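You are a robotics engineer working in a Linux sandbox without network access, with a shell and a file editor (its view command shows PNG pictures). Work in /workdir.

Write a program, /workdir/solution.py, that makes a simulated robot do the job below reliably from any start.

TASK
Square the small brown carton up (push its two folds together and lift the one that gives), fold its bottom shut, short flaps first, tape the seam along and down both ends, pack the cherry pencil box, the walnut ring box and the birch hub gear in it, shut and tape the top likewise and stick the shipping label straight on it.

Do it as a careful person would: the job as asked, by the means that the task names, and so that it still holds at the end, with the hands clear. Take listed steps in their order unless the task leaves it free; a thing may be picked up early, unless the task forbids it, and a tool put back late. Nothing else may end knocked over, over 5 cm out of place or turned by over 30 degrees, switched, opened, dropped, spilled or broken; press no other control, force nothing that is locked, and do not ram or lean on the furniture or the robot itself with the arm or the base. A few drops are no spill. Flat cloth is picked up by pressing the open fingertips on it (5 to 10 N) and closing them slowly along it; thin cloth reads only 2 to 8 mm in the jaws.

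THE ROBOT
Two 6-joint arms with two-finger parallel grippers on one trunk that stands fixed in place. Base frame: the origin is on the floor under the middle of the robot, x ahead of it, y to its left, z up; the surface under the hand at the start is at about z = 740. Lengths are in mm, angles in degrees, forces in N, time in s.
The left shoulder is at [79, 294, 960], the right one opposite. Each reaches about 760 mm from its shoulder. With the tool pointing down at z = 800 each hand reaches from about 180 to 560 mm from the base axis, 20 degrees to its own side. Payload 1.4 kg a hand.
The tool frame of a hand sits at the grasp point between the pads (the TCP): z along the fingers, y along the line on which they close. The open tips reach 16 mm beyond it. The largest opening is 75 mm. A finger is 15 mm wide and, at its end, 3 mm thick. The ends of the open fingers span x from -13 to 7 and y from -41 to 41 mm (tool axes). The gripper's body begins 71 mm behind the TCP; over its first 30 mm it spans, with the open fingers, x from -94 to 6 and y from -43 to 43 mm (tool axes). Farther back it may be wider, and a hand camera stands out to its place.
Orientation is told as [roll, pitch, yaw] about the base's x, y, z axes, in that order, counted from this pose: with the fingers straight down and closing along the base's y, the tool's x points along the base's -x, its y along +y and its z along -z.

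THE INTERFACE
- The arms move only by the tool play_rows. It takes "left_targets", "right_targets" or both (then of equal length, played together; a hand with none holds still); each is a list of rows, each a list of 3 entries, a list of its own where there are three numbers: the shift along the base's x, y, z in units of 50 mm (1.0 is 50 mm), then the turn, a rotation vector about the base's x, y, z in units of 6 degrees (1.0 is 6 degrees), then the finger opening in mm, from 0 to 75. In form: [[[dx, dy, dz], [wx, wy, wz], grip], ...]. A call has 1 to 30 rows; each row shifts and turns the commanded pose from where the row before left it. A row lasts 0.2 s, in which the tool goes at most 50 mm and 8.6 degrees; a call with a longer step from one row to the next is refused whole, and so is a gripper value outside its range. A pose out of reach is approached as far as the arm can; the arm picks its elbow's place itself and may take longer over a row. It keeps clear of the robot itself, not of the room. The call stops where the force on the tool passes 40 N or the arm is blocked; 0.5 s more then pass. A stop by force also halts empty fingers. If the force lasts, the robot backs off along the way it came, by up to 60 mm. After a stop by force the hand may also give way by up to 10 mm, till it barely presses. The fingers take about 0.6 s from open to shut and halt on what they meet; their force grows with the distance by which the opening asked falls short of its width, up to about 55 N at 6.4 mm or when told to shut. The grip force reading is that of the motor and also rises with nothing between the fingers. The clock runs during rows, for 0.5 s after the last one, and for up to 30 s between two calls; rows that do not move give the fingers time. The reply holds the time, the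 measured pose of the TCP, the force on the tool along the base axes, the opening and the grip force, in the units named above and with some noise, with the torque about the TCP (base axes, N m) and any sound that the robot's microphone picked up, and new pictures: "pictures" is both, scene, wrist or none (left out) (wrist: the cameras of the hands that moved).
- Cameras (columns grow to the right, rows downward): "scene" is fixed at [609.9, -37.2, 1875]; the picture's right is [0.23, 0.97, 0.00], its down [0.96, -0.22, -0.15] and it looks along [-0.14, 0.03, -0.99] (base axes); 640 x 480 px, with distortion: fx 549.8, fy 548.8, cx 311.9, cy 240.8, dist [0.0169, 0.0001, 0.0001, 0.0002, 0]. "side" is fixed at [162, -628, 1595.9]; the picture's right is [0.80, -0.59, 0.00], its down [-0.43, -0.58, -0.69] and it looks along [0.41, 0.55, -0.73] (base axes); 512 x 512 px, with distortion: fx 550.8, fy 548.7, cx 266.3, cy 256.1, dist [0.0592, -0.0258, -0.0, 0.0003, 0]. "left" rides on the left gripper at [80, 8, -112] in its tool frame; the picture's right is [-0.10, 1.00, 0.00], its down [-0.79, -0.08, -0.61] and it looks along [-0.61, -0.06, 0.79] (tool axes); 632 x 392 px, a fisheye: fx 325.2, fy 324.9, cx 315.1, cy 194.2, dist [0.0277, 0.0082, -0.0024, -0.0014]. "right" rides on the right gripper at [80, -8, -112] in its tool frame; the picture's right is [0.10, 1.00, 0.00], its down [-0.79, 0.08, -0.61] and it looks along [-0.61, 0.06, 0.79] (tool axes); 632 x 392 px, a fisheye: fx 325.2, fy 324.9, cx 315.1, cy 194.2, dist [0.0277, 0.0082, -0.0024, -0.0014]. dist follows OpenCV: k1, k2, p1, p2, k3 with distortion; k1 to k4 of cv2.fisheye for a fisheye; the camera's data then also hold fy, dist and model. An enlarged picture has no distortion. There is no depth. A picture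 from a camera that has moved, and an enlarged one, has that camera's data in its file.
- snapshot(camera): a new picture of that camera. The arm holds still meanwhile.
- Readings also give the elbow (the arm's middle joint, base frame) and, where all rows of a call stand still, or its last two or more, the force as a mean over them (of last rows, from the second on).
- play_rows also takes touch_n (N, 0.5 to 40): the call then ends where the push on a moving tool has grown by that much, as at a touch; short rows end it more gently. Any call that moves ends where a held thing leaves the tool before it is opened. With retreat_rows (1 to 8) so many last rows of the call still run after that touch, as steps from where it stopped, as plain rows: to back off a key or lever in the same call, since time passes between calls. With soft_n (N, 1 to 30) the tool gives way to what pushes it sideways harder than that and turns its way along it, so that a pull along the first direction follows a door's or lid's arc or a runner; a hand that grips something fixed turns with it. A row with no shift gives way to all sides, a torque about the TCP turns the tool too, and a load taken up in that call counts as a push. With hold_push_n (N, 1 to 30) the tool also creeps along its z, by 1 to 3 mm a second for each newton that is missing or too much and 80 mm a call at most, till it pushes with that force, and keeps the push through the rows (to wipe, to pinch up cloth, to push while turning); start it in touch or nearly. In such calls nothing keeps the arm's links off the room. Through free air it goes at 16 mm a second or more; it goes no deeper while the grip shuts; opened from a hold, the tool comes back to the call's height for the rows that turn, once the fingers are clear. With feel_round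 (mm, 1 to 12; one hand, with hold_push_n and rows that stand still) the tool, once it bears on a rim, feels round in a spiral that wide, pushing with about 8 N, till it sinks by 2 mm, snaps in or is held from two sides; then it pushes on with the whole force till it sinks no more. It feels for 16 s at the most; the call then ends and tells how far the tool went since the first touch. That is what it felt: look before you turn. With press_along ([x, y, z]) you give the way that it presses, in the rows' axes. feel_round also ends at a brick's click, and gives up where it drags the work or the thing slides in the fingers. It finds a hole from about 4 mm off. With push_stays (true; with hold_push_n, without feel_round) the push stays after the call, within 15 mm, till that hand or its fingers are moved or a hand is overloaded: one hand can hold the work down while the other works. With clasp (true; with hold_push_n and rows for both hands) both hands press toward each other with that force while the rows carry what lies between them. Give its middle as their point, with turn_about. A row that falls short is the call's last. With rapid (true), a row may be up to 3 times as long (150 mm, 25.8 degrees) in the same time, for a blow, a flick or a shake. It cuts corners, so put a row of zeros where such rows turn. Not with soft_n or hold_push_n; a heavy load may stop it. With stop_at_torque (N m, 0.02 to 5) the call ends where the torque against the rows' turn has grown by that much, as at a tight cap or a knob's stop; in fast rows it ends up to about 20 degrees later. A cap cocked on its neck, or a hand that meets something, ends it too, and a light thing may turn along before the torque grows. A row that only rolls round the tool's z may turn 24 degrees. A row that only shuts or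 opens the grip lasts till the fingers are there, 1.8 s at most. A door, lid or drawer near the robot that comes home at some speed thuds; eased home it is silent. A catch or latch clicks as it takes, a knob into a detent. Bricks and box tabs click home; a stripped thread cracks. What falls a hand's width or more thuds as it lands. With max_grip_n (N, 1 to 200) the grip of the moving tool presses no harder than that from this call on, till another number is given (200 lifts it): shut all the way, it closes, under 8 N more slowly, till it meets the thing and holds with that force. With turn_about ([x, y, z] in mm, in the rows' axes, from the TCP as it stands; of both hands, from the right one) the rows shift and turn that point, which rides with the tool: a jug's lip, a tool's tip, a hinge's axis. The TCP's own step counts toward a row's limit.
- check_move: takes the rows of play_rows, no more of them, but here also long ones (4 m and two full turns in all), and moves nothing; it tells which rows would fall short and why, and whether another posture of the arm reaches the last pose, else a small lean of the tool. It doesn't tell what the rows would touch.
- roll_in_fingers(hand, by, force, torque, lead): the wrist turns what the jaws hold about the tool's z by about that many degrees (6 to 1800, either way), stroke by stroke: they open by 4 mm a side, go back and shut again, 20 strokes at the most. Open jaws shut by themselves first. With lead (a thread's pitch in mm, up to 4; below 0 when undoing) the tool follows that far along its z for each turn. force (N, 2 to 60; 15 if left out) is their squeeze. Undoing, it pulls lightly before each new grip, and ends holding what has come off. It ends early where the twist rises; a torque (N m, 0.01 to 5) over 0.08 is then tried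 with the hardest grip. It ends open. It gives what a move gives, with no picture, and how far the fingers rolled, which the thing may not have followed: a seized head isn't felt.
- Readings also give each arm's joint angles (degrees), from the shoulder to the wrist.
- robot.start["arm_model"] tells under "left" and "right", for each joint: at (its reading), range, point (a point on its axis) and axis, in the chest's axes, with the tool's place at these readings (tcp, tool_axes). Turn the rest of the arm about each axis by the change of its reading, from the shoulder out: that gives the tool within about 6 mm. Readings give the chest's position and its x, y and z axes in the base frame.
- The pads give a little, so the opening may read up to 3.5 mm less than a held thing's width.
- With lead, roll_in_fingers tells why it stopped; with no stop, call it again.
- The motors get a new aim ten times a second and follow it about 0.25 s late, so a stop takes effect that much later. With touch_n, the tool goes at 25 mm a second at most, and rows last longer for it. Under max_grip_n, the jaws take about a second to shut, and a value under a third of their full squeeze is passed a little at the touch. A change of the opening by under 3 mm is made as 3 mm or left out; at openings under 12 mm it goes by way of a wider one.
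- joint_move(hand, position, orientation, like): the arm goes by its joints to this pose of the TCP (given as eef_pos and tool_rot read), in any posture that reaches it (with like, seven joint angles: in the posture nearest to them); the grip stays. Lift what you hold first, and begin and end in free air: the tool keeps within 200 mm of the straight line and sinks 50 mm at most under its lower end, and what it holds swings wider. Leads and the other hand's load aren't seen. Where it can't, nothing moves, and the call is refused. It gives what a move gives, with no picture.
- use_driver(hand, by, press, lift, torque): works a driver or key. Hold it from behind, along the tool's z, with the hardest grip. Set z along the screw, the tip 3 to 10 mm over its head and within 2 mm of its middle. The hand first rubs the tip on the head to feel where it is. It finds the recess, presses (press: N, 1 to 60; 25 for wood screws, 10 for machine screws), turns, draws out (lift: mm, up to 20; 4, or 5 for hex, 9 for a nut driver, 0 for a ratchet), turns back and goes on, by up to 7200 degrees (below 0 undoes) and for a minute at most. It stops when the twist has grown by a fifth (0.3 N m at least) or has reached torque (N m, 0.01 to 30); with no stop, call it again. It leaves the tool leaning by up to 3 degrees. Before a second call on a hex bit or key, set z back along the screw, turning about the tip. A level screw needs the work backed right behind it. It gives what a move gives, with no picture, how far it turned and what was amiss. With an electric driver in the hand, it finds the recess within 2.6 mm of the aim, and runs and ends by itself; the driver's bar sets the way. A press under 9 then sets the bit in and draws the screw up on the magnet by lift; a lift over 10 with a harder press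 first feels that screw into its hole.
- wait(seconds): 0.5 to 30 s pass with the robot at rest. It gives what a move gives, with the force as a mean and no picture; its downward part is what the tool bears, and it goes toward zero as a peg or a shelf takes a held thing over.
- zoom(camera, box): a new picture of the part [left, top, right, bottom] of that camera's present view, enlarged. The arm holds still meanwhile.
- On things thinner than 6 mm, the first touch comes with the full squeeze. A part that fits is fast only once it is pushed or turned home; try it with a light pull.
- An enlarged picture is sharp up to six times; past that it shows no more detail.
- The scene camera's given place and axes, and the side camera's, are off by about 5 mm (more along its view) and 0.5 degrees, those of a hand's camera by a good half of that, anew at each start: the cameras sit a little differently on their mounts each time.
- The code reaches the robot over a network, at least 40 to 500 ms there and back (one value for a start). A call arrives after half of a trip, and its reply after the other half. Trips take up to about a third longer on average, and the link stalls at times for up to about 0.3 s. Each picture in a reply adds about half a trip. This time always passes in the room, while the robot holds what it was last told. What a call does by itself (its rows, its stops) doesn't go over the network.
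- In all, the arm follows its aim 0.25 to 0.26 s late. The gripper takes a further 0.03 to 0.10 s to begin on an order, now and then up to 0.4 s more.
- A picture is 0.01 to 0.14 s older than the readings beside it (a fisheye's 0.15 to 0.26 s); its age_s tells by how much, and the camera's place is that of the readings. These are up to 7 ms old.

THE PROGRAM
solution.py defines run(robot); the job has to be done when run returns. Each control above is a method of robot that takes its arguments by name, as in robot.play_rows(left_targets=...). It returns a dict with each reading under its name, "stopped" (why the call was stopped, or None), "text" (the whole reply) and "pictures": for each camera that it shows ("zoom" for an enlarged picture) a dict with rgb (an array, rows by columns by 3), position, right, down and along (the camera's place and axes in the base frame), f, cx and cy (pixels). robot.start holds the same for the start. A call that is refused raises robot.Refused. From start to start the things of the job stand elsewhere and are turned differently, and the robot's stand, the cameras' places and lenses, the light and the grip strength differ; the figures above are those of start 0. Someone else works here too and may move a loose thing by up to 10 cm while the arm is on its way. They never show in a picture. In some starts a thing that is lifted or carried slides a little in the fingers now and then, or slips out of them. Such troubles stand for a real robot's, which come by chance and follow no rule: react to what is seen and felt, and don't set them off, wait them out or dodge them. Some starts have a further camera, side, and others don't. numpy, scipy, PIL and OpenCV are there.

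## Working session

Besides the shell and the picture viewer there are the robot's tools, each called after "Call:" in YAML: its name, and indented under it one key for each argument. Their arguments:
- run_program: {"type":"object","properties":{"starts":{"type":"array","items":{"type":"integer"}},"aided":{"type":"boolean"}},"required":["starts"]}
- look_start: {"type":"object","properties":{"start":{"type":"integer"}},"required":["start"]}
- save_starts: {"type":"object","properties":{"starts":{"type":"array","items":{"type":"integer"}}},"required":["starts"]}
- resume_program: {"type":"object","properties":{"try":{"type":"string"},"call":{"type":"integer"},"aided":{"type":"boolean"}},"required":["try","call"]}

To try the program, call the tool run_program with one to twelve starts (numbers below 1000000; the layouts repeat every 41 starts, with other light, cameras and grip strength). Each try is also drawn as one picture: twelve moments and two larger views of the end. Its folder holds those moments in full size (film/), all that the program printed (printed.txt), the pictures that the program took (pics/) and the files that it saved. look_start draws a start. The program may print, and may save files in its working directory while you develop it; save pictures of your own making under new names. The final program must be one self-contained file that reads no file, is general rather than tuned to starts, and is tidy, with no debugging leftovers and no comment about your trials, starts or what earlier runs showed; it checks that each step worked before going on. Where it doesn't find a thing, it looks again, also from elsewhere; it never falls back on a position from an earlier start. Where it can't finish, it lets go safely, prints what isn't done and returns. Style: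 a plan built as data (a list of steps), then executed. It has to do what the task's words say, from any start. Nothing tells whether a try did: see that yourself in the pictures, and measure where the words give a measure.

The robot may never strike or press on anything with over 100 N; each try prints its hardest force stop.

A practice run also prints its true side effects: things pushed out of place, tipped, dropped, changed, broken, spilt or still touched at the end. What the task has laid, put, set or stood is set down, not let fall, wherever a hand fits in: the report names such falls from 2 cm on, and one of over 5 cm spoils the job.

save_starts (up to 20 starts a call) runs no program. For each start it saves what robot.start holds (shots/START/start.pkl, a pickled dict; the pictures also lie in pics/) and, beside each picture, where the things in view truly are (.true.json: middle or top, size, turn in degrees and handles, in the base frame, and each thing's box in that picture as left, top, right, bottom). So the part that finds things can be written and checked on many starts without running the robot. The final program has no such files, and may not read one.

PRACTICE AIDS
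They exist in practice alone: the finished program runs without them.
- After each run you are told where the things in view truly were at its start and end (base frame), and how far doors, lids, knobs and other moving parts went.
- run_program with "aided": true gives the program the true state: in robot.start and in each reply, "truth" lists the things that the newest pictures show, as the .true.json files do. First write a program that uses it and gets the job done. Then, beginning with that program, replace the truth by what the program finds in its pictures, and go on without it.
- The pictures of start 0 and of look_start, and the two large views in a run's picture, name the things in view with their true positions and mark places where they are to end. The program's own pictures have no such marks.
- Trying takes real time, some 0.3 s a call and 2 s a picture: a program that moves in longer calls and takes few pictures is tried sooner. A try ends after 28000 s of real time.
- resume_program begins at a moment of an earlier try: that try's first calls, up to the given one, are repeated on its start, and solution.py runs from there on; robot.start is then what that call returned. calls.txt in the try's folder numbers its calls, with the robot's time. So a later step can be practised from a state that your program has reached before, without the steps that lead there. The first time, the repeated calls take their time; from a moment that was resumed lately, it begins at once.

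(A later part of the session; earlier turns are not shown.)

```bash
cd /workdir; cat src/a_geom.py src/a_solid.py src/b_rig.py
```

```text
import copy
import itertools
import time

import cv2
import numpy as np
from scipy import linalg, ndimage, optimize
from scipy.spatial.transform import Rotation

# ----------------------------------------------------------------------------- geometry

HANDS = LEFT, RIGHT = 'left', 'right'
SIDE = {LEFT: 1, RIGHT: -1}
OTHER = {LEFT: RIGHT, RIGHT: LEFT}
X, Y, Z = np.eye(3)
DOWN = np.diag([-1.0, 1.0, -1.0])
LEVEL, STILL = X + Y, np.zeros(3)
TABLE = 740.0


def vec(*x):
    return np.array(x, float)


def sin(a):
    return np.sin(np.radians(a))


def cos(a):
    return np.cos(np.radians(a))


def tan(a):
    return np.tan(np.radians(a))


def atan2(y, x):
    return np.degrees(np.arctan2(y, x))


def wrap(a, period=360):
    return (a + period / 2) % period - period / 2


def norm(v):
    return np.linalg.norm(v, axis=-1)


def unit(v):
    return np.asarray(v, float) / norm(v)[..., None]


def turn(v):
    """Rotation matrix of a rotation vector in degrees."""
    return Rotation.from_rotvec(v, degrees=True).as_matrix()


def turn_of(R):
    return Rotation.from_matrix(R).as_rotvec(degrees=True)


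def heading(yaw):
    return np.stack([cos(yaw), sin(yaw), 0 * sin(yaw)], -1)


def yaw_of(v):
    return atan2(v[1], v[0])


def aim(z, x):
    """Tool axes with the fingers along z and the camera toward x."""
    z = unit(z)
    x = unit(x - z * (x * z).sum(-1, keepdims=True))
    return np.stack([x, np.cross(z, x), z], -1)


def tool(yaw, lean=0, roll=0):
    """Fingers down, leant toward the heading yaw, then rolled about themselves."""
    return turn(yaw * Z) @ turn(-lean * Y) @ DOWN @ turn(roll * Z)


# ----------------------------------------------------------------------------- the arms

TIP = vec(-3, 0, 16)
UPPER, FORE, FORE_BEND, WRIST, HAND, OFFSET = 264.0, 252.24, 13.76, 74.0, 166.3, 44.0
LIMITS = np.array([[-148, 173], [-88, 118], [20, 175], [-88, 88], [2, 178], [-118, 118]])


def inverse(hand, p, R):
    """Joint angles for TCP poses (any leading shape); the elbow reads straight where out of reach."""
    s = SIDE[hand]
    x, z = R[..., 0], R[..., 2]
    w = p - HAND * z - OFFSET * x - vec(60, 300 * s, 960)
    az = atan2(w[..., 1], w[..., 0])
    pitch = atan2(-z[..., 2], z[..., 0] * cos(az) + z[..., 1] * sin(az))
    out = np.hypot(w[..., 0], w[..., 1]) - 20 - WRIST * cos(pitch)
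    up = w[..., 2] + WRIST * sin(pitch)
    c = (out ** 2 + up ** 2 - UPPER ** 2 - FORE ** 2) / (2 * UPPER * FORE)
    bend = np.degrees(np.arccos(np.clip(c, -1, 1)))
    q2 = atan2(out, up) - atan2(FORE * sin(bend), UPPER + FORE * cos(bend))
    q3 = bend + FORE_BEND - 50 * np.maximum(c - 1, 0)
    q5 = 90 + s * np.degrees(np.arcsin(np.clip(z[..., 1] * cos(az) - z[..., 0] * sin(az), -1, 1)))
    n = np.stack([sin(pitch) * cos(az), sin(pitch) * sin(az), cos(pitch)], -1)
    q6 = -s * atan2((x * np.cross(n, z)).sum(-1), -(x * n).sum(-1))
    return np.stack([-s * az, q2, q3, wrap(pitch - q2 - q3 + 90), q5, q6], -1)


def forward(hand, q):
    """TCP, tool axes, and a point on each joint's axis with that axis."""
    s = SIDE[hand]
    q = np.asarray(q, float)[..., None]
    q1, q2, q3, q4, q5, q6 = (q[..., k, :] for k in range(6))
    out = cos(q1) * X - s * sin(q1) * Y
    side = np.cross(Z, out)
    pitch = q2 + q3 + q4 - 90
    link, n = cos(pitch) * out - sin(pitch) * Z, sin(pitch) * out + cos(pitch) * Z
    base = vec(60, 300 * s, 960) + 0 * out
    shoulder = base + 20 * out
    elbow = shoulder + UPPER * (sin(q2) * out + cos(q2) * Z)
    wrist = elbow + FORE * (sin(q2 + q3 - FORE_BEND) * out + cos(q2 + q3 - FORE_BEND) * Z)
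    centre = wrist + WRIST * link
    z = sin(q5) * link - s * cos(q5) * side
    x = -cos(q6) * n - s * sin(q6) * np.cross(n, z)
    return (centre + HAND * z + OFFSET * x, np.stack([x, np.cross(z, x), z], -1),
            np.stack([base, shoulder, elbow, wrist, centre, centre], -2),
            np.stack([-s * Z + 0 * out, side, side, side, s * n, -s * z], -2))


def leeway(q):
    """Degrees left to the nearest joint limit."""
    return np.minimum(q - LIMITS[:, 0], LIMITS[:, 1] - q).min(-1)


def hand_balls(hand, opening):
    """Balls (x, y, z, radius) in tool axes that cover the gripper and its camera."""
    finger = [(-3, 2, 10, 6), (-8, 4, -8, 11), (-12, 7, -32, 17), (-38, 7, -45, 14),
              (-12, 9, -58, 18), (-44, 9, -60, 16), (-74, 9, -62, 13)]
    balls = [(x, s * (y + opening / 2), z, r) for x, y, z, r in finger for s in (-1, 1)]
    balls += [(x, y, -86, 17) for x in (-79, -44, -9) for y in (-28, 0, 28)]
    balls += [(-44, 0, -118, 31), (-44, 0, -145, 33), (-44, 0, -170, 42)]
    balls += [(x, 8 * SIDE[hand], -120, r) for x, r in ((10, 8), (35, 8), (58, 8), (86, 19))]
    return np.array(balls, float)


def placed(balls, p, R):
    centres = p[..., None, :] + balls[:, :3] @ np.swapaxes(R, -1, -2)
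    return np.concatenate([centres, np.broadcast_to(balls[:, 3:], centres.shape[:-1] + (1,))], -1)


def arm_balls(hand, q, opening=0):
    """Balls in the base frame that cover the hand, the wrist, the forearm and the upper arm."""
    p, R, P, axes = forward(hand, q)
    links = [(P[..., 4, :] + 68 * SIDE[hand] * axes[..., 4, :], 42), (P[..., 3, :], 48), ((P[..., 3, :] + P[..., 4, :]) / 2, 48)]
    links += [(P[..., 2, :] * (1 - t) + P[..., 3, :] * t, 34) for t in (0, .25, .5, .75)]
    links += [(P[..., 2, :] * (1 - t) + P[..., 1, :] * t, 36) for t in (.2, .4)]
    links = np.stack([np.concatenate([c, np.full(c.shape[:-1] + (1,), r)], -1) for c, r in links], -2)
    return np.concatenate([placed(hand_balls(hand, opening), p, R), links], -2)


def gap_to_box(balls, low, high, origin=np.zeros(3), axes=np.eye(3)):
    p = (balls[..., :3] - origin) @ axes
    d = np.maximum(np.asarray(low) - p, p - np.asarray(high))
    return (norm(np.maximum(d, 0)) + np.minimum(d.max(-1), 0) - balls[..., 3]).min(-1)


def gap_between(a, b):
    d = norm(a[..., :, None, :3] - b[..., None, :, :3]) - a[..., :, None, 3] - b[..., None, :, 3]
    return d.min((-1, -2))


def gap_to_trunk(balls):
    gap = PLATFORM.gap(balls)
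    for x, y, r in ((-45, 0, 30), (60, 300, 60), (60, -300, 60)):
        top = np.inf if y == 0 else 965
        d = np.hypot(np.hypot(balls[..., 0] - x, balls[..., 1] - y), np.maximum(balls[..., 2] - top, 0))
        gap = np.minimum(gap, (d - r - balls[..., 3]).min(-1))
    return gap



class Block:
    """A cuboid: its middle, its size and its axes."""

    def __init__(self, c, size, axes=np.eye(3)):
        self.c, self.half, self.axes = np.asarray(c, float), np.asarray(size, float) / 2, axes

    def points(self, local):
        """Base-frame points from coordinates that run from -1 to 1."""
        return self.c + (local * self.half) @ self.axes.T

    def corners(self):
        return self.points(np.array(list(itertools.product((-1, 1), repeat=3))))

    def gap(self, balls):
        return gap_to_box(balls, -self.half, self.half, self.c, self.axes)

    def depth(self, eye, rays):
        """How far along each ray the block begins; infinite where the ray misses it."""
        with np.errstate(divide='ignore', invalid='ignore'):
            ends = (np.array([-self.half, self.half])[:, None] - (eye - self.c) @ self.axes) / (rays @ self.axes)
        near, far = ends.min(0).max(-1), ends.max(0).min(-1)
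        return np.where((near < far) & (far > 0), near, np.inf)


def lying(x, y, yaw, size, foot=TABLE):
    return Block((x, y, foot + size[2] / 2), size, turn(yaw * Z))


def drum(c, radius, height, axes=np.eye(3), n=6):
    """An upright cylinder, as blocks that cross at its axis."""
    size = 2 * radius * vec(cos(90 / n), sin(90 / n), 0) * 1.02 + height * Z
    return [Block(c, size, axes @ turn(180 * k / n * Z)) for k in range(n)]


def set_down(blocks, x, y, yaw):
    """Blocks that are given in a thing's own axes, for that thing lying on the table."""
    axes = turn(yaw * Z)
    return [Block(vec(x, y, TABLE) + axes @ b.c, 2 * b.half, axes @ b.axes) for b in blocks]


def grid(reach, step):
    """Shifts over the table."""
    line = np.arange(-(reach // step), reach // step + 1) * step
    return np.array([(x, y, 0) for x in line for y in line], float)


PLATFORM, HEAD = Block((41.5, 0, 820), (243, 880, 60)), Block((-25, 0, 1530), (90, 190, 60))

# ----------------------------------------------------------------------------- motion

STICTION = vec(0.33, 0.4, 0.15, 1.05, 1.0, 0.78)    # degrees by which an unloaded joint trails its command
DRAG = vec(0.1, 0.13, 0.18, 0.35, 0.2, 0.2)         # and so many more for each N m on it
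SAG = vec(0, 0, -0.27, 0, 0, 0)
STIFFNESS = vec(80, 80, 80, 10, 10, 10)             # N m per radian
FLEX = vec(0.1, 0.03, 0.06, 0.35, 0.2, 0.2)         # degrees per N m that the motors do not read
RATES = vec(1.6, 1.3, 1.0, 0.9, 0.9, 0.6)           # how much of the tool's speed each joint takes up


class Fault(Exception):
    """A step did not work out."""


class At:
    """A waypoint: the arm's working point at p, tool axes R, the opening, and the force and moment to exert."""

    def __init__(self, p=None, R=None, grip=None, push=None, twist=(0, 0, 0)):
        self.p, self.R, self.grip = p, R, grip
        self.push = push if push is None or len(push) == 6 else np.r_[push, twist]

    def after(self, last):
        return At(*(old if new is None else new for new, old in
                    zip((self.p, self.R, self.grip, self.push), (last.p, last.R, last.grip, last.push))))

    def toward(self, end, t):
        return At(self.p + t * (end.p - self.p), turn(t * turn_of(end.R @ self.R.T)) @ self.R,
                  end.grip, self.push + t * (end.push - self.push))


class Arm:
    """One arm: what it reads, where it truly is, and the command that gets its soft joints to a waypoint.

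    Its error holds joint offsets, passing joint offsets, a shift of its foot, a shift of its hand
    and a turn of its camera; the pictures tell what they are."""

    DOUBT = np.r_[0.6, 0.7, 0.7, 2.8, 1.8, 1.8, [0.12] * 3, [0.25] * 3, [3] * 6, [0.25] * 3]

    def __init__(self, name, reply):
        self.name, self.point, self.load, self.cargo = name, TIP, None, None
        self.error = np.zeros(21)
        self.read(reply)
        self.grip = min(75.0, self.width)
        self.resync()

    def doubt(self):
        """The error's covariance before any picture: joint offsets hardly show at a hand that points down."""
        tcp, _, origins, axes = forward(self.name, inverse(self.name, vec(400, 280 * SIDE[self.name], 800), DOWN))
        root = np.diag(self.DOUBT)
        root[12:15, :6] = -0.85 * np.radians(np.cross(axes, tcp - origins)).T * self.DOUBT[:6]
        return root @ root.T

    def read(self, reply):
        R = Rotation.from_euler('xyz', reply[self.name + '_tool_rot'], degrees=True).as_matrix() @ DOWN
        self.reading = np.array(reply[self.name + '_eef_pos'], float), R
        self.width = reply[self.name + '_width']
        self.force = np.array(reply[self.name + '_contact_force'], float)

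    def resync(self):
        self.sent, self.lag, self.trim = self.reading, np.zeros(6), np.zeros(6)
        self.give = FLEX * self.torques(inverse(self.name, *self.reading), np.zeros(6))[0]
        self.q, self.push = self.angles(), np.zeros(6)

    def angles(self, error=None):
        error = self.error if error is None else error
        return inverse(self.name, *self.reading) + error[:6] + error[6:12] + self.give

    def pose(self, q=None, error=None):
        """The true TCP and tool axes, as the arm stands or at other joint angles."""
        error = self.error if error is None else error
        tcp, R = forward(self.name, self.angles(error) if q is None else q)[:2]
        return tcp + error[12:15] + R @ error[15:18], R

    def at(self, q, push=(0, 0, 0)):
        tcp, R = self.pose(q)
        return At(tcp + R @ self.point, R, self.grip, push)

    @property
    def now(self):
        return self.at(self.angles(), self.push)

    @property
    def goal(self):
        return self.at(self.q, self.push)

    def joints(self, at):
        return inverse(self.name, at.p - at.R @ (self.point + self.error[15:18]) - self.error[12:15], at.R)

    def leeway(self, at):
        return leeway(self.joints(at) - self.error[:6])

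    def balls(self):
        balls = arm_balls(self.name, self.q, self.grip)
        return balls if self.cargo is None else np.vstack([balls, placed(self.cargo, *self.pose(self.q))])

    def torques(self, q, push):
        """What the arm's own weight puts on each joint, and what each exerts for the load and the push."""
        tcp, R, origins, axes = forward(self.name, q)

        def moment(force, p):
            return np.cross(axes, p - origins) @ force / 1000

        own = moment(-8 * Z, tcp + R @ vec(-35, 0, -105))
        own += sum(moment(-weight * Z, origins[k]) * (np.arange(6) < k) for k, weight in ((2, 12), (3, 7), (4, 4)))
        exerted = moment(push[:3], tcp + R @ self.point) + axes @ push[3:]
        if self.load:
            exerted += moment(self.load[0] * Z, tcp + R @ self.load[1])
        return own, exerted

    def command(self, at):
        """The pose to command so that the arm arrives at this waypoint and exerts its push."""
        q = self.joints(at)
        own, exerted = self.torques(q, at.push)
        friction = STICTION + DRAG * np.abs(own - exerted)
        self.lag, self.give = np.clip(self.lag + 8 * (q - self.q), -friction, friction), FLEX * (own - exerted)
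        self.q, self.grip, self.push = q, at.grip, at.push
        q = q - self.error[:6] - self.error[6:12] - self.give + self.lag + self.trim + SAG + np.degrees(exerted / STIFFNESS)
        return forward(self.name, np.clip(q, LIMITS[:, 0], LIMITS[:, 1]))[:2]

    def believe(self, error):
        self.q = self.q + (error - self.error)[:12].reshape(2, 6).sum(0)
        self.error = error


class Rig:
    """Both arms and the cameras."""

    def __init__(self, robot):
        self.robot, self.reply, self.rested = robot, robot.start, True
        self.arms = {hand: Arm(hand, robot.start) for hand in HANDS}
        self.left, self.right = self.arms[LEFT], self.arms[RIGHT]

    def call(self, control, **arguments):
        try:
            self.reply = getattr(self.robot, control)(**arguments)
        except self.robot.Refused as refusal:
            raise Fault(f'{control} was refused: {refusal}')
        for arm in self.arms.values():
            if arm.name + '_eef_pos' in self.reply:
                arm.read(self.reply)
        return self.reply

    def rest(self):
        """Lets the arms creep to a stop."""
        if not self.rested:
            self.call('wait', seconds=0.7)
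        self.rested = True

    def move(self, speed=30, spin=6, rows=1, pictures='none', **arguments):
        """Straight moves through waypoints, given by hand name; two hands keep step leg by leg."""
        legs = {hand: arguments.pop(hand) for hand in HANDS if hand in arguments}
        legs = {hand: leg if isinstance(leg, list) else [leg] for hand, leg in legs.items()}
        last = {hand: self.arms[hand].goal for hand in legs}
        paths = {hand: [] for hand in legs}
        for k in range(max(map(len, legs.values()))):
            ends = {hand: (leg[k] if k < len(leg) else At()).after(last[hand]) for hand, leg in legs.items()}
            n = int(np.ceil(max(max(rows, norm(ends[hand].p - last[hand].p) / speed,
                                    norm(turn_of(ends[hand].R @ last[hand].R.T)) / spin) for hand in legs)))
            for hand in legs:
                paths[hand] += [last[hand].toward(ends[hand], (i + 1) / n) for i in range(n)]
            last = ends
        return self.play(paths, pictures, **arguments)

    def play(self, paths, pictures='none', **arguments):
        """Plays one waypoint a row. A stop by force is a fault unless a touch was asked for."""
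        for hand, path in paths.items():
            if min(map(self.arms[hand].leeway, path)) < -3:
                raise Fault(f'the {hand} arm cannot reach there')
        targets = {hand: [] for hand in paths}
        for hand in paths:
            self.arms[hand].q = self.arms[hand].angles()
        for points in zip(*paths.values()):
            steps = {}
            for hand, at in zip(paths, points):
                arm = self.arms[hand]
                (p0, R0), arm.sent = arm.sent, arm.command(at)
                steps[hand] = arm.sent[0] - p0, turn_of(arm.sent[1] @ R0.T)
            n = int(max(max(norm(shift) / 49, norm(w) / 8.5) for shift, w in steps.values())) + 1
            for hand, (shift, w) in steps.items():
                targets[hand] += [[(shift / 50 / n).tolist(), (w / 6 / n).tolist(), float(self.arms[hand].grip)]] * n
        count, self.rested = len(next(iter(targets.values()))), False
        for k in range(0, count, 30):
            reply = self.call('play_rows', pictures=pictures if k + 30 >= count else 'none', **arguments,
                              **{hand + '_targets': rows[k:k + 30] for hand, rows in targets.items()})
            if reply['stopped'] or 'out of reach' in reply['text']:
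                for hand in paths:
                    self.arms[hand].resync()
                if 'touch_n' not in arguments:
                    raise Fault(f"the move was cut short: {reply['stopped'] or 'out of reach'}")
                break
        return reply

    def settle(self, *hands, within=2.0):
        """Works off what friction and sag have left of the last move, for hands that touch nothing."""
        for _ in range(3):
            self.rest()
            off = [self.arms[hand] for hand in hands if norm(self.arms[hand].now.p - self.arms[hand].goal.p) > within]
            for arm in off:
                short = arm.q - arm.angles()
                arm.trim = np.clip(arm.trim + np.where(short * arm.lag > 0, short, 0), -5, 5)
            if off:
                self.move(**{arm.name: At() for arm in off})

    def glide(self, spin=8, **corners):
        """Moves by the joints, through the given joint angles."""
        paths = {}
        for hand, (qs, grip) in corners.items():
            arm = self.arms[hand]
            paths[hand] = [At(grip=grip).after(arm.at(q)) for q in joint_path([arm.q, *qs], spin)]
        n = max(map(len, paths.values()))
        return self.play({hand: path + path[-1:] * (n - len(path)) for hand, path in paths.items()})

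    def gap(self, hand, q, opening, blocks):
        """How far the arm, and what it carries, is from everything else at these joint angles."""
        arm = self.arms[hand]
        balls = arm_balls(hand, q, opening)
        if arm.cargo is not None:
            balls = np.concatenate([balls, placed(arm.cargo, *forward(hand, q)[:2])], -2)
        joints = forward(hand, q)[2]
        ahead = ((joints[..., 4, :] - joints[..., 0, :]) * unit(joints[..., 1, :] - joints[..., 0, :])).sum(-1)
        gaps = [(balls[..., 2] - balls[..., 3]).min(-1) - TABLE, gap_to_trunk(balls), ahead - 60,
                gap_between(balls, self.arms[OTHER[hand]].balls())] + [block.gap(balls) for block in blocks]
        return np.min(gaps, 0)

    def route(self, hand, end, opening, blocks, margin=30):
        """Joint angles to pass through, so as to reach the end with room to spare."""
        start = self.arms[hand].q
        ends = self.gap(hand, np.array([start, end]), opening, blocks)
        random = np.random.default_rng(0)
        routes = [[start, end]]
        for wide in np.linspace(0.15, 1, 400):
            hub = (start + end) / 2 + wide * (random.normal(size=6) * (25, 20, 25, 30, 25, 30) + (-10, -25, -20, 15, 0, 0))
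            a, b = random.uniform(0.4, 1, 2)
            vias = [q + t * (hub - (start + end) / 2) + t * random.uniform() * ((start + end) / 2 - q)
                    for q, t in ((start, a), (end, b))]
            routes.append([start, *np.clip(vias, LIMITS[:, 0] + 8, LIMITS[:, 1] - 8), end])
        best, spare = None, -np.inf
        for route in sorted(routes, key=lambda r: np.abs(np.diff(r, axis=0) * RATES).max(1).sum()):
            q = joint_path(route, 5)
            need = np.minimum(margin, np.minimum(ends[0] + 0.5 * np.abs((q - start) * RATES).max(1),
                                                 ends[1] + 0.5 * np.abs((q - end) * RATES).max(1)) - 3)
            left = (self.gap(hand, q, opening, blocks) - need).min()
            if left > spare:
                best, spare = route[1:], left
            if left >= 0:
                break
        if spare < -margin / 2:
            raise Fault(f'the {hand} arm finds no free way')
        return best

    def travel(self, hand, to, blocks=(), spin=8):
        """Through free air to a waypoint, or to joint angles."""
        arm = self.arms[hand]
        end, grip = (arm.joints(to), arm.grip if to.grip is None else to.grip) if isinstance(to, At) else (to, arm.grip)
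        self.eyes.forget(hand)
        arm.trim = np.zeros(6)
        return self.glide(spin, **{hand: (self.route(hand, end, max(grip, arm.grip), blocks), grip)})


def joint_path(corners, step):
    return np.vstack([np.linspace(a, b, int(np.abs((b - a) * RATES).max() / step) + 2)[1:]
                      for a, b in zip(corners, corners[1:])])
```

```bash
cd /workdir; cat src/c_view.py src/d_box.py src/d_things.py
```

```text
# ----------------------------------------------------------------------------- pictures

class View:
    """A picture and its camera."""

    def __init__(self, picture):
        self.rgb = np.asarray(picture['rgb'], np.float32)
        self.eye = np.array(picture['position'], float)
        self.axes = np.c_[picture['right'], picture['down'], picture['along']]
        self.f, self.centre = vec(picture['f'], picture.get('fy', picture['f'])), vec(picture['cx'], picture['cy'])
        self.fisheye = picture.get('model') == 'fisheye'
        self.dist = np.array(picture.get('dist', np.zeros(5)), float)
        self.size = vec(*self.rgb.shape[1::-1])
        self.hidden = np.zeros(self.rgb.shape[:2], np.uint8)
        self.images = {}

    def image(self, kind):
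        if kind not in self.images:
            self.images[kind] = kind(self.rgb)
        return self.images[kind]

    def moved(self, shift, spin):
        view = copy.copy(self)
        view.eye, view.axes = self.eye + shift, turn(spin) @ self.axes
        return view

    def bend(self, r):
        k = self.dist
        if self.fisheye:
            r = np.arctan(r)
            return r * (1 + r ** 2 * (k[0] + r ** 2 * (k[1] + r ** 2 * (k[2] + r ** 2 * k[3]))))
        return r * (1 + r ** 2 * k[0] + np.minimum(r, 1) ** 4 * k[1])

    def project(self, points):
        p = (points - self.eye) @ self.axes
        flat = p[..., :2] / np.maximum(p[..., 2:], 1e-3)
        r = norm(flat)[..., None] + 1e-9
        return self.centre + self.f * flat * self.bend(r) / r

    def rays(self, pixels):
        bent = (pixels - self.centre) / self.f
        table = tan(np.linspace(0, 80, 400))
        r = norm(bent)[..., None] + 1e-9
        flat = bent * np.interp(r, self.bend(table), table) / r
        return unit(np.concatenate([flat, np.ones_like(r)], -1)) @ self.axes.T

    def on_level(self, pixels, z):
        rays = self.rays(pixels)
        return self.eye + rays * (z - self.eye[2]) / rays[..., 2:]

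    def hide(self, points):
        """Marks the part of the picture that these points span as hidden."""
        if ((points - self.eye) @ self.axes[:, 2] > 5).all():
            hull = cv2.convexHull(np.clip(self.project(points), -5000, 5000).astype(np.int32))
            cv2.fillConvexPoly(self.hidden, hull, 1)
            cv2.polylines(self.hidden, [hull], True, 1, 7)

    def hide_balls(self, balls):
        ring = np.array([heading(a) for a in range(0, 360, 30)]) @ self.axes.T
        for ball in balls:
            self.hide(ball[:3] + ball[3] * ring)

    def without(self, blocks):
        view = copy.copy(self)
        view.hidden = self.hidden.copy()
        for block in blocks:
            view.hide(block.corners())
        return view

    def shows(self, pixels, border=4):
        inside = ((pixels > border) & (pixels < self.size - border)).all(-1)
        return inside & (sample(self.hidden, pixels) == 0)


def gripper_hulls(opening):
    """Corner points of both fingers and of the gripper's body, in tool axes."""
    finger = np.array([(x, y + opening / 2, z) for z, xs, ys in ((16, (-10, 4), (0, 3)), (-15, (-22, 5), (0, 13)),
                                                                 (-55, (-60, 7), (0, 28)), (-71, (-60, 7), (0, 28)))
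                       for x in xs for y in ys])
    body = np.array([(x, y, z) for x in (-60, 8) for y in (-46, -15, 15, 46) for z in (-66, -110)], float)
    return finger, finger * (1, -1, 1), body


def sample(image, pixels):
    flat = pixels.reshape(-1, 2)
    values = ndimage.map_coordinates(image, flat.T[::-1], order=1, mode='nearest')
    return values.reshape(pixels.shape[:-1])


def warmth(rgb):
    """How brown each pixel is: about 0 for the grey table and the robot, 1 for card and wood."""
    rgb = cv2.GaussianBlur(rgb, (0, 0), 0.7)
    tint = (rgb[..., 0] - rgb[..., 2]) / (rgb.sum(-1) + 25)
    grey = np.percentile(tint[rgb.sum(-1) > 120], 15)
    return np.clip((tint - grey - 0.03) / 0.16, 0, 1)


def faint_warmth(rgb):
    return np.minimum(2.2 * warmth(rgb), 1)


def redness(rgb):
    rgb = cv2.GaussianBlur(rgb, (0, 0), 0.7)
    return np.clip((rgb @ vec(1, -2, 1) / (rgb.sum(-1) + 25) - 0.06) / 0.22, 0, 1)


def lightness(rgb):
    """Paper against darker things, with the print taken out."""
    return np.log(cv2.morphologyEx(cv2.GaussianBlur(rgb.mean(-1), (0, 0), 0.7), cv2.MORPH_CLOSE, np.ones((5, 5))) + 5) / 0.3


def coolness(rgb):
    """The grey table against the walls, the floor and the next table."""
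    rgb = cv2.GaussianBlur(rgb, (0, 0), 1)
    return (rgb[..., 2] - rgb[..., 1]) / (rgb.sum(-1) + 25) / 0.04


def paleness(rgb):
    """Paper against the table and darker things, with the print taken out."""
    light = cv2.morphologyEx(cv2.GaussianBlur(rgb.min(-1), (0, 0), 0.7), cv2.MORPH_CLOSE, np.ones((5, 5)))
    return np.clip(light / np.percentile(light, 99.7) * 2.2 - 1.1, 0, 1)


def outline(view, blocks, step=7):
    """Points on the blocks' outline against the background: block, local place, pixel, outward direction."""
    which, local, pixels, outward = [], [], [], []
    for i, block in enumerate(blocks):
        eye = (view.eye - block.c) @ block.axes / block.half
        for k, a, b in itertools.product(range(3), (-1, 1), (-1, 1)):
            if (a * eye[k - 1] > 1) == (b * eye[k - 2] > 1):
                continue
            n = int(min(2 * block.half[k] * view.f[0] / norm(view.eye - block.c) / step, 30))
            if n == 0:
                continue
            edge = np.roll(np.c_[np.linspace(-1, 1, n + 2)[1:-1], np.full(n, b), np.full(n, a)], k, 1)
            px = view.project(block.points(edge))
            across = unit(view.project(block.points(edge) + block.axes[:, k]) - px + 1e-12) @ [[0, 1], [-1, 0]]
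            inner = view.project(block.points(edge * np.roll([1, 0.99, 0.99], k)))
            across *= np.sign(((px - inner) * across).sum(-1, keepdims=True))
            which, local, pixels, outward = which + [i] * n, local + [edge], pixels + [px], outward + [across]
    if not which:
        return np.zeros(0, int), np.zeros((0, 3)), np.zeros((0, 2)), np.zeros((0, 2))
    which, local, pixels, outward = np.array(which), np.vstack(local), np.vstack(pixels), np.vstack(outward)
    free = view.shows(pixels)
    for reach in (1.5, 4):
        rays = view.rays(pixels + reach * outward)
        for block in blocks:
            free &= np.isinf(block.depth(view.eye, rays))
    return which[free], local[free], pixels[free], outward[free]


def located(blocks, which, local):
    c, half, axes = (np.array([getattr(b, name) for b in blocks])[which] for name in ('c', 'half', 'axes'))
    return c + (axes @ (local * half)[..., None])[..., 0]


def edges_near(image, pixels, outward, reach):
    """For each point, how far outward the image steps down most within its reach, and by how much."""
    steps = np.arange(-1, 1.001, 0.5 / (reach.max(initial=0) + 4)) * (reach.max(initial=0) + 4)
    profile = sample(image, pixels[:, None] + steps[:, None] * outward[:, None])
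    drop = ndimage.correlate1d(profile, np.r_[1, 2, 3, 3, 3, 2, 0, -2, -3, -3, -3, -2, -1] / 14, mode='nearest')
    far = np.abs(steps) / (reach[:, None] + 3)
    best = np.clip(np.where(far < 1, drop * (1 - 0.4 * far ** 2), -1).argmax(1), 1, len(steps) - 2)
    before, peak, after = (drop[np.arange(len(best)), best + k] for k in (-1, 0, 1))
    return steps[best] + 0.5 * np.clip((after - before) / (4 * peak - 2 * before - 2 * after + 1e-6), -1, 1), peak


def search(views, model, guesses, shifts, kind=warmth, step=8):
    """How well the best of the guesses does, each shifted over the table (its first two numbers), and that one."""
    best = -1, guesses[0]
    for guess in guesses:
        blocks, total, count = model(guess), np.zeros(len(shifts)), 5
        for view in views:
            bare = copy.copy(view)
            bare.hidden = np.zeros((1, 1))
            which, local, _, outward = outline(bare, blocks, step=np.interp(step, (5, 8), (4.5, 12)))
            points, across = located(blocks, which, local) + shifts[:, None], 0.8 * step * outward @ view.axes[:, :2].T
            inner, outer = view.project(points - across), view.project(points + across)
            drop = np.clip(sample(view.image(kind), inner) - sample(view.image(kind), outer), -1, 1)
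            total, count = total + np.where(view.shows(inner) & view.shows(outer), drop, 0.3).sum(1), count + len(which)
        if total.max() / count > best[0]:
            best = total.max() / count, np.r_[guess[:2] + shifts[total.argmax(), :2], guess[2:]]
    return best


def fit(views, model, guess, spread, sway, kind=warmth):
    """Moves a model's outline onto the edges in the views, whose cameras may move as sway allows.

    The unknowns are counted in standard deviations. Returns them, their covariance, and for each view
    how many points of the outline it shows and how many of those lie on an edge."""
    n = len(guess)

    def scene(s):
        moves = (sway @ s[n:]).reshape(-1, 6)
        return model(guess + spread * s[:n]), [view.moved(move[:3], move[3:]) for view, move in zip(views, moves)]

    def shifts(s):
        blocks, moved = scene(s)
        return np.concatenate([((view.project(located(blocks, *m[:2])) - m[2]) * m[3]).sum(-1)
                               for view, m in zip(moved, marks)])

    s = np.zeros(n + sway.shape[1])
    for wide in (1.5, 1, 0.5, 0.25, 0.1, 0):
        blocks, moved = scene(s)
        marks = [outline(view, blocks) for view in moved]
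        cuts = np.cumsum([len(m[0]) for m in marks])[:-1]
        J = np.stack([shifts(s + d) / 0.01 for d in 0.01 * np.eye(len(s))], -1)
        blur = np.hypot(0.7, 0.7 * np.concatenate([view.f[0] / norm(located(blocks, *m[:2]) - view.eye)
                                                   for view, m in zip(moved, marks)]))
        reach = np.clip(wide * norm(J), 2 * blur, 40)
        found = [edges_near(view.image(kind), m[2], m[3], r) for view, m, r in zip(views, marks, np.split(reach, cuts))]
        offset, strength = (np.concatenate(f) for f in zip(*found))
        step = np.zeros(len(s))
        for scale in np.geomspace(reach, np.maximum(1.5 * blur, reach / 4), 6):
            weight = np.clip(2.5 * strength - 0.4, 0, 1) / (1 + ((J @ step - offset) / scale) ** 2) ** 2 / (5 * blur ** 2)
            H = J.T @ (weight[:, None] * J) + np.eye(len(s))
            step = np.linalg.solve(H, J.T @ (weight * offset) - s)
        s = s + step
    on_edge = np.split((strength > 0.25) & (np.abs(J @ step - offset) < 2.2 * blur), cuts)
    return s, np.linalg.inv(H), np.array([(len(e), e.sum()) for e in on_edge])


class Eyes:
    """Takes pictures, finds things in them, and learns on the way how the cameras and the arms are off."""

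    PART = {'scene': slice(0, 6), LEFT: slice(6, 27), RIGHT: slice(27, 48)}

    def __init__(self, rig):
        self.rig, self.scene_error = rig, np.zeros(6)
        self.doubt = linalg.block_diag(np.diag(vec(4, 4, 7, 0.4, 0.4, 0.4) ** 2), rig.left.doubt(), rig.right.doubt())
        self.scene = View(rig.robot.start['pictures']['scene'])

    @property
    def error(self):
        return np.r_[self.scene_error, self.rig.left.error, self.rig.right.error]

    def forget(self, hand):
        """The passing joint offsets do not outlast a long move."""
        passing = self.PART[hand].start + np.arange(6, 12)
        self.doubt[passing], self.doubt[:, passing] = 0, 0
        self.doubt[passing, passing] = Arm.DOUBT[6:12] ** 2
        self.rig.arms[hand].believe(self.rig.arms[hand].error * (np.arange(21) // 6 != 1))

    def look(self, camera='scene', around=None, size=None):
        """A new view; that of the scene camera may be enlarged to show so many millimetres around a point."""
        self.rig.rest()
        if around is None:
            view = View(self.rig.call('snapshot', camera=camera)['pictures'][camera])
        else:
            whole = self.scene
            half = min(size / 2 * whole.f[0] / norm(around - whole.eye), whole.size[1] / 2) * whole.size / whole.size[1]
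            middle = np.clip(whole.project(around), half, whole.size - half)
            box = [int(v) for v in (*(middle - half), *(middle + half))]
            view = View(self.rig.call('zoom', camera=camera, box=box)['pictures']['zoom'])

        def placement(error):
            if camera == 'scene':
                return view.eye + error[:3], turn(error[3:6]) @ view.axes
            arm, error = self.rig.arms[camera], error[self.PART[camera]]
            (tcp, R), (read_tcp, read_R) = arm.pose(error=error), arm.reading
            return tcp + R @ read_R.T @ (view.eye - read_tcp), R @ turn(error[18:]) @ read_R.T @ view.axes

        eye, axes = placement(self.error)
        nudged = [placement(self.error + d) for d in 0.01 * np.eye(48)]
        view.response = np.array([np.r_[e - eye, turn_of(a @ axes.T)] for e, a in nudged]).T / 0.01
        view.eye, view.axes, view.error = eye, axes, self.error
        for hand, arm in self.rig.arms.items():
            tcp, R = arm.pose()
            if hand == camera:
                for hull in gripper_hulls(arm.width):
                    view.hide(tcp + hull @ R.T)
            else:
                view.hide_balls(arm_balls(hand, arm.angles(), arm.width) + (0, 0, 0, 4))
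            if arm.cargo is not None:
                view.hide_balls(placed(arm.cargo, tcp, R))
        return view.without([PLATFORM, HEAD])

    def updated(self, view):
        move = view.response @ (self.error - view.error)
        return view.moved(move[:3], move[3:])

    def locate(self, views, model, guesses, spread, least=0.55, **options):
        """The model's numbers that fit the views best, or None where they do not show it."""
        spread, n = np.array(spread, float), len(spread)
        root = np.linalg.cholesky(self.doubt + 1e-9 * np.eye(48))
        U, S, Vt = np.linalg.svd(np.vstack([view.response for view in views]) @ root, full_matrices=False)
        views = [self.updated(view) for view in views]
        fits = [(guess, *fit(views, model, guess, spread, U * S, **options)) for guess in np.array(guesses, float)]
        guess, s, covariance, counts = max(fits, key=lambda f: f[3].sum(0) @ (-0.5, 1) - f[1] @ f[1] / 2)
        shown, on_edge = counts.T
        self.last = s, covariance, counts
        if on_edge.sum() < max(12, least * shown.sum()):
            return None
        if (on_edge >= (least - 0.1) * shown - 5).all() and norm(s[n:]) < 3 + len(s[n:]) ** 0.5:
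            basis = root @ Vt.T
            self.learn(basis @ s[n:], basis @ (np.eye(len(S)) - covariance[n:, n:]) @ basis.T)
        return guess + spread * s[:n]

    def learn(self, change, gain):
        error = self.error + change
        self.scene_error, self.doubt = error[:6], self.doubt - gain
        for hand, arm in self.rig.arms.items():
            arm.believe(error[self.PART[hand]])

    def touched(self, hand, level, point=TIP, doubt=1.2):
        """Learns from a touch that this point of the tool is at this height."""
        def height(error):
            tcp, R = self.rig.arms[hand].pose(error=error[self.PART[hand]])
            return (tcp + R @ point)[2]

        self.rig.rest()
        miss = level - height(self.error)
        slope = np.array([height(self.error + d) - height(self.error) for d in 0.01 * np.eye(48)]) / 0.01
        along, variance = self.doubt @ slope, slope @ self.doubt @ slope + doubt ** 2
        if abs(miss) < 4 * variance ** 0.5 + 3:
            self.learn(along * miss / variance, np.outer(along, along) / variance)
        return miss

    def vantage(self, hand, target, blocks, sights=(), distance=(290, 430), height=(35, 85)):
        """Joint angles near the present ones from which the hand's camera sees the target from a new side."""
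        random, n = np.random.default_rng(len(sights)), 6000
        rise = random.uniform(*height, (n, 1))
        sight = cos(rise) * heading(random.uniform(-180, 180, n)) - sin(rise) * Z
        R = aim(sight, random.normal(size=(n, 3))) @ turn(24 * Y)
        q = inverse(hand, target - random.uniform(*distance, (n, 1)) * sight - R @ vec(80, 8 * SIDE[hand], -112), R)
        cost = np.abs((q - self.rig.arms[hand].q) * RATES).max(1) + np.where(leeway(q) < 8, np.inf, 0)
        for other in sights:
            cost += 4 * np.maximum(35 - np.degrees(np.arccos(np.clip(sight @ other, -1, 1))), 0)
        best = np.argsort(cost)[:min(300, np.isfinite(cost).sum())]
        free = best[self.rig.gap(hand, q[best], 75, blocks) > 40]
        if not len(free):
            raise Fault(f'the {hand} hand finds no place to look from')
        return q[free[0]], sight[free[0]]

# ----------------------------------------------------------------------------- the carton

LENGTH, WIDTH, HEIGHT, FLAP, BOARD = 220.0, 150.0, 101.0, 76.0, 3.0
STEP = 4.0                                              # the short flaps hinge so far below the long ones
LYING, ON_FLAPS, UPRIGHT = 'lying', 'on its flaps', 'upright'
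NEAR, FAR = 'near', 'far'
NUMBERS = 'x', 'y', 'yaw', 'shear', LEFT, RIGHT, NEAR, FAR


class Box:
    """The carton: its place, its heading from the left end to the right, the angle at its near left
    corner, and how far each flap on the rim is folded. Lying, its rim faces the robot."""

    def __init__(self, numbers, stance):
        self.numbers, self.stance = np.array(numbers, float), stance
        x, y, self.yaw, self.shear = self.numbers[:4]
        self.u, self.w, self.up = heading(self.yaw), heading(self.yaw + 90), Z
        if stance == LYING:
            self.w, self.up = Z, -self.w
            self.middle = vec(x, y, TABLE + BOARD + WIDTH / 2 * sin(self.shear))
        else:
            self.middle = vec(x, y, TABLE + HEIGHT / 2 + (FLAP if stance == ON_FLAPS else BOARD))
        self.s = cos(self.shear) * self.u + sin(self.shear) * self.w

    def __getitem__(self, name):
        return self.numbers[NUMBERS.index(name)]

    def but(self, stance=None, **changes):
        return Box([changes.get(name, self[name]) for name in NUMBERS], stance or self.stance)

    def at(self, along=0, across=0, up=0):
        """A point measured from the middle of the rim."""
        return self.middle + along * self.u + across * self.w + (up + HEIGHT / 2) * self.up

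    def crease(self, flap):
        """The middle of a flap's crease, the direction of the crease, and the way inward."""
        sign = 1 if flap in (LEFT, NEAR) else -1
        if flap in HANDS:
            inward = sign * np.cross(self.s, self.up)
            return self.at(-sign * LENGTH / 2, 0, -STEP) - BOARD / 2 * inward, self.s, inward
        return self.at() - sign * (WIDTH * self.s + BOARD * self.w) / 2, self.u, sign * self.w

    def plates(self):
        plates, lower = [], 0 if self.stance == UPRIGHT else FLAP
        for flap in NUMBERS[4:]:
            hinge, along, inward = self.crease(flap)
            length, height = (WIDTH, HEIGHT - 2 * STEP) if flap in HANDS else (LENGTH, HEIGHT)
            folded = cos(self[flap]) * self.up + sin(self[flap]) * inward
            for way, size in ((-self.up, (length + 2, BOARD, height + lower)), (folded, (length - 2, BOARD, FLAP))):
                plates.append(Block(hinge + size[2] / 2 * way, size, np.c_[along, np.cross(way, along), way]))
        return plates

    def bulk(self):
        """One block round it all."""
        axes = np.c_[self.u, self.w, self.up]
        points = np.vstack([plate.corners() for plate in self.plates()]) @ axes
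        return Block(axes @ (points.max(0) + points.min(0)) / 2, np.ptp(points, axis=0), axes)


def flat_box(x, y, yaw):
    return Box((x, y, yaw, 2, 0, 0, 0, 0), LYING)

# ----------------------------------------------------------------------------- the other things

class Thing:
    """Something that lies on the table at a place (x, y, yaw). All else is given in its own axes: the blocks
    whose outline shows in a kind of image, the blocks and balls that cover it, and how wide it is in the jaws."""

    def __init__(self, name, kind, shape, bulk=None, balls=None, width=0, weight=0, middle=(0, 0, 0), period=360, sketch=None):
        self.name, self.kind, self.shape, self.bulk, self.balls = name, kind, shape, bulk or shape, np.array(balls)
        self.width, self.weight, self.middle, self.period = width, weight, vec(*middle), period
        self.sketch = sketch or shape
        self.span = 2 * max(norm(block.c[:2]) + norm(block.half[:2]) for block in self.shape)

    def model(self, place):
        return set_down(self.shape, *place)

    def rough(self, place):
        return set_down(self.sketch, *place)

    def blocks(self, place):
        return set_down(self.bulk, *place)

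    def cover(self, place):
        return placed(self.balls, vec(place[0], place[1], TABLE), turn(place[2] * Z))


def standing(x, y, size):
    return Block((x, y, size[2] / 2), size)


GUN = Thing('tape gun', redness, [Block((-89, -17.5, 29), (127, 21, 30)), *drum((36, 8.5, 54), 37.5, 1)],
            [standing(-89, -17.5, (128, 22, 46)), *drum((36, 8.5, 29), 54, 58, n=4), standing(122, -36, (64, 54, 58))],
            [(x, -17.5, 29, 19) for x in (-137, -110, -80, -50)] + [(141.5, -50.5, z, 13) for z in (14, 31, 48)]
            + [(36 + 30 * cos(a), 8.5 + 30 * sin(a), 31, 28) for a in range(0, 360, 60)] + [(110, -25, 22, 22)],
            width=22, weight=3.8, middle=(25, 0, 30))
PENCIL_BOX = Thing('pencil box', warmth, [standing(0, 0, (150, 48, 34))],
                   balls=[(x, 0, 17, 29) for x in range(-54, 55, 27)], width=48, weight=1, middle=(0, 0, 17), period=180)
RING_BOX = Thing('ring box', warmth, [standing(0, 0, (52, 52, 40))],
                 balls=[(0, 0, 20, 38)], width=52, weight=0.5, middle=(0, 0, 20), period=90)
GEAR = Thing('hub gear', faint_warmth, [Block((0, 0, 6), (54, 4.5, 12), turn(a * Z)) for a in range(0, 180, 30)]
             + drum((0, 0, 6), 19, 12, n=4) + drum((0, 0, 14), 12.5, 28, n=4), drum((0, 0, 14), 28, 28, n=4),
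             balls=[(0, 0, 10, 29)], width=53, weight=0.2, middle=(0, 0, 8), period=30, sketch=drum((0, 0, 8), 24, 16, n=3))
LABEL = Thing('label', paleness, [Block((0, 0, 75), (114, 76, 0.4))], [standing(28, 0, (120, 122, 74)), standing(-44, 0, (28, 76, 76))])
FLAT_CARTON = Thing('carton', warmth, [standing(0, 0, (373, 253, 8))], period=180)
PLACARD = Thing('placard', lightness, [Block((-21, 0, 130), (1, 421, 300), turn(30 * Y))],
                [Block((x, 0, 130), (4, 424, 304), turn(lean * Y)) for x, lean in ((-21, 30), (76, -10))])
TABLE_TOP = Thing('table', coolness, [Block((0, 0, 0), (700, 1200, 0.2))])
WALLS = [standing(0, 700, (3000, 200, 1500)), standing(450, 0, (200, 3000, 1500))]
ITEMS = PENCIL_BOX, RING_BOX, GEAR
```

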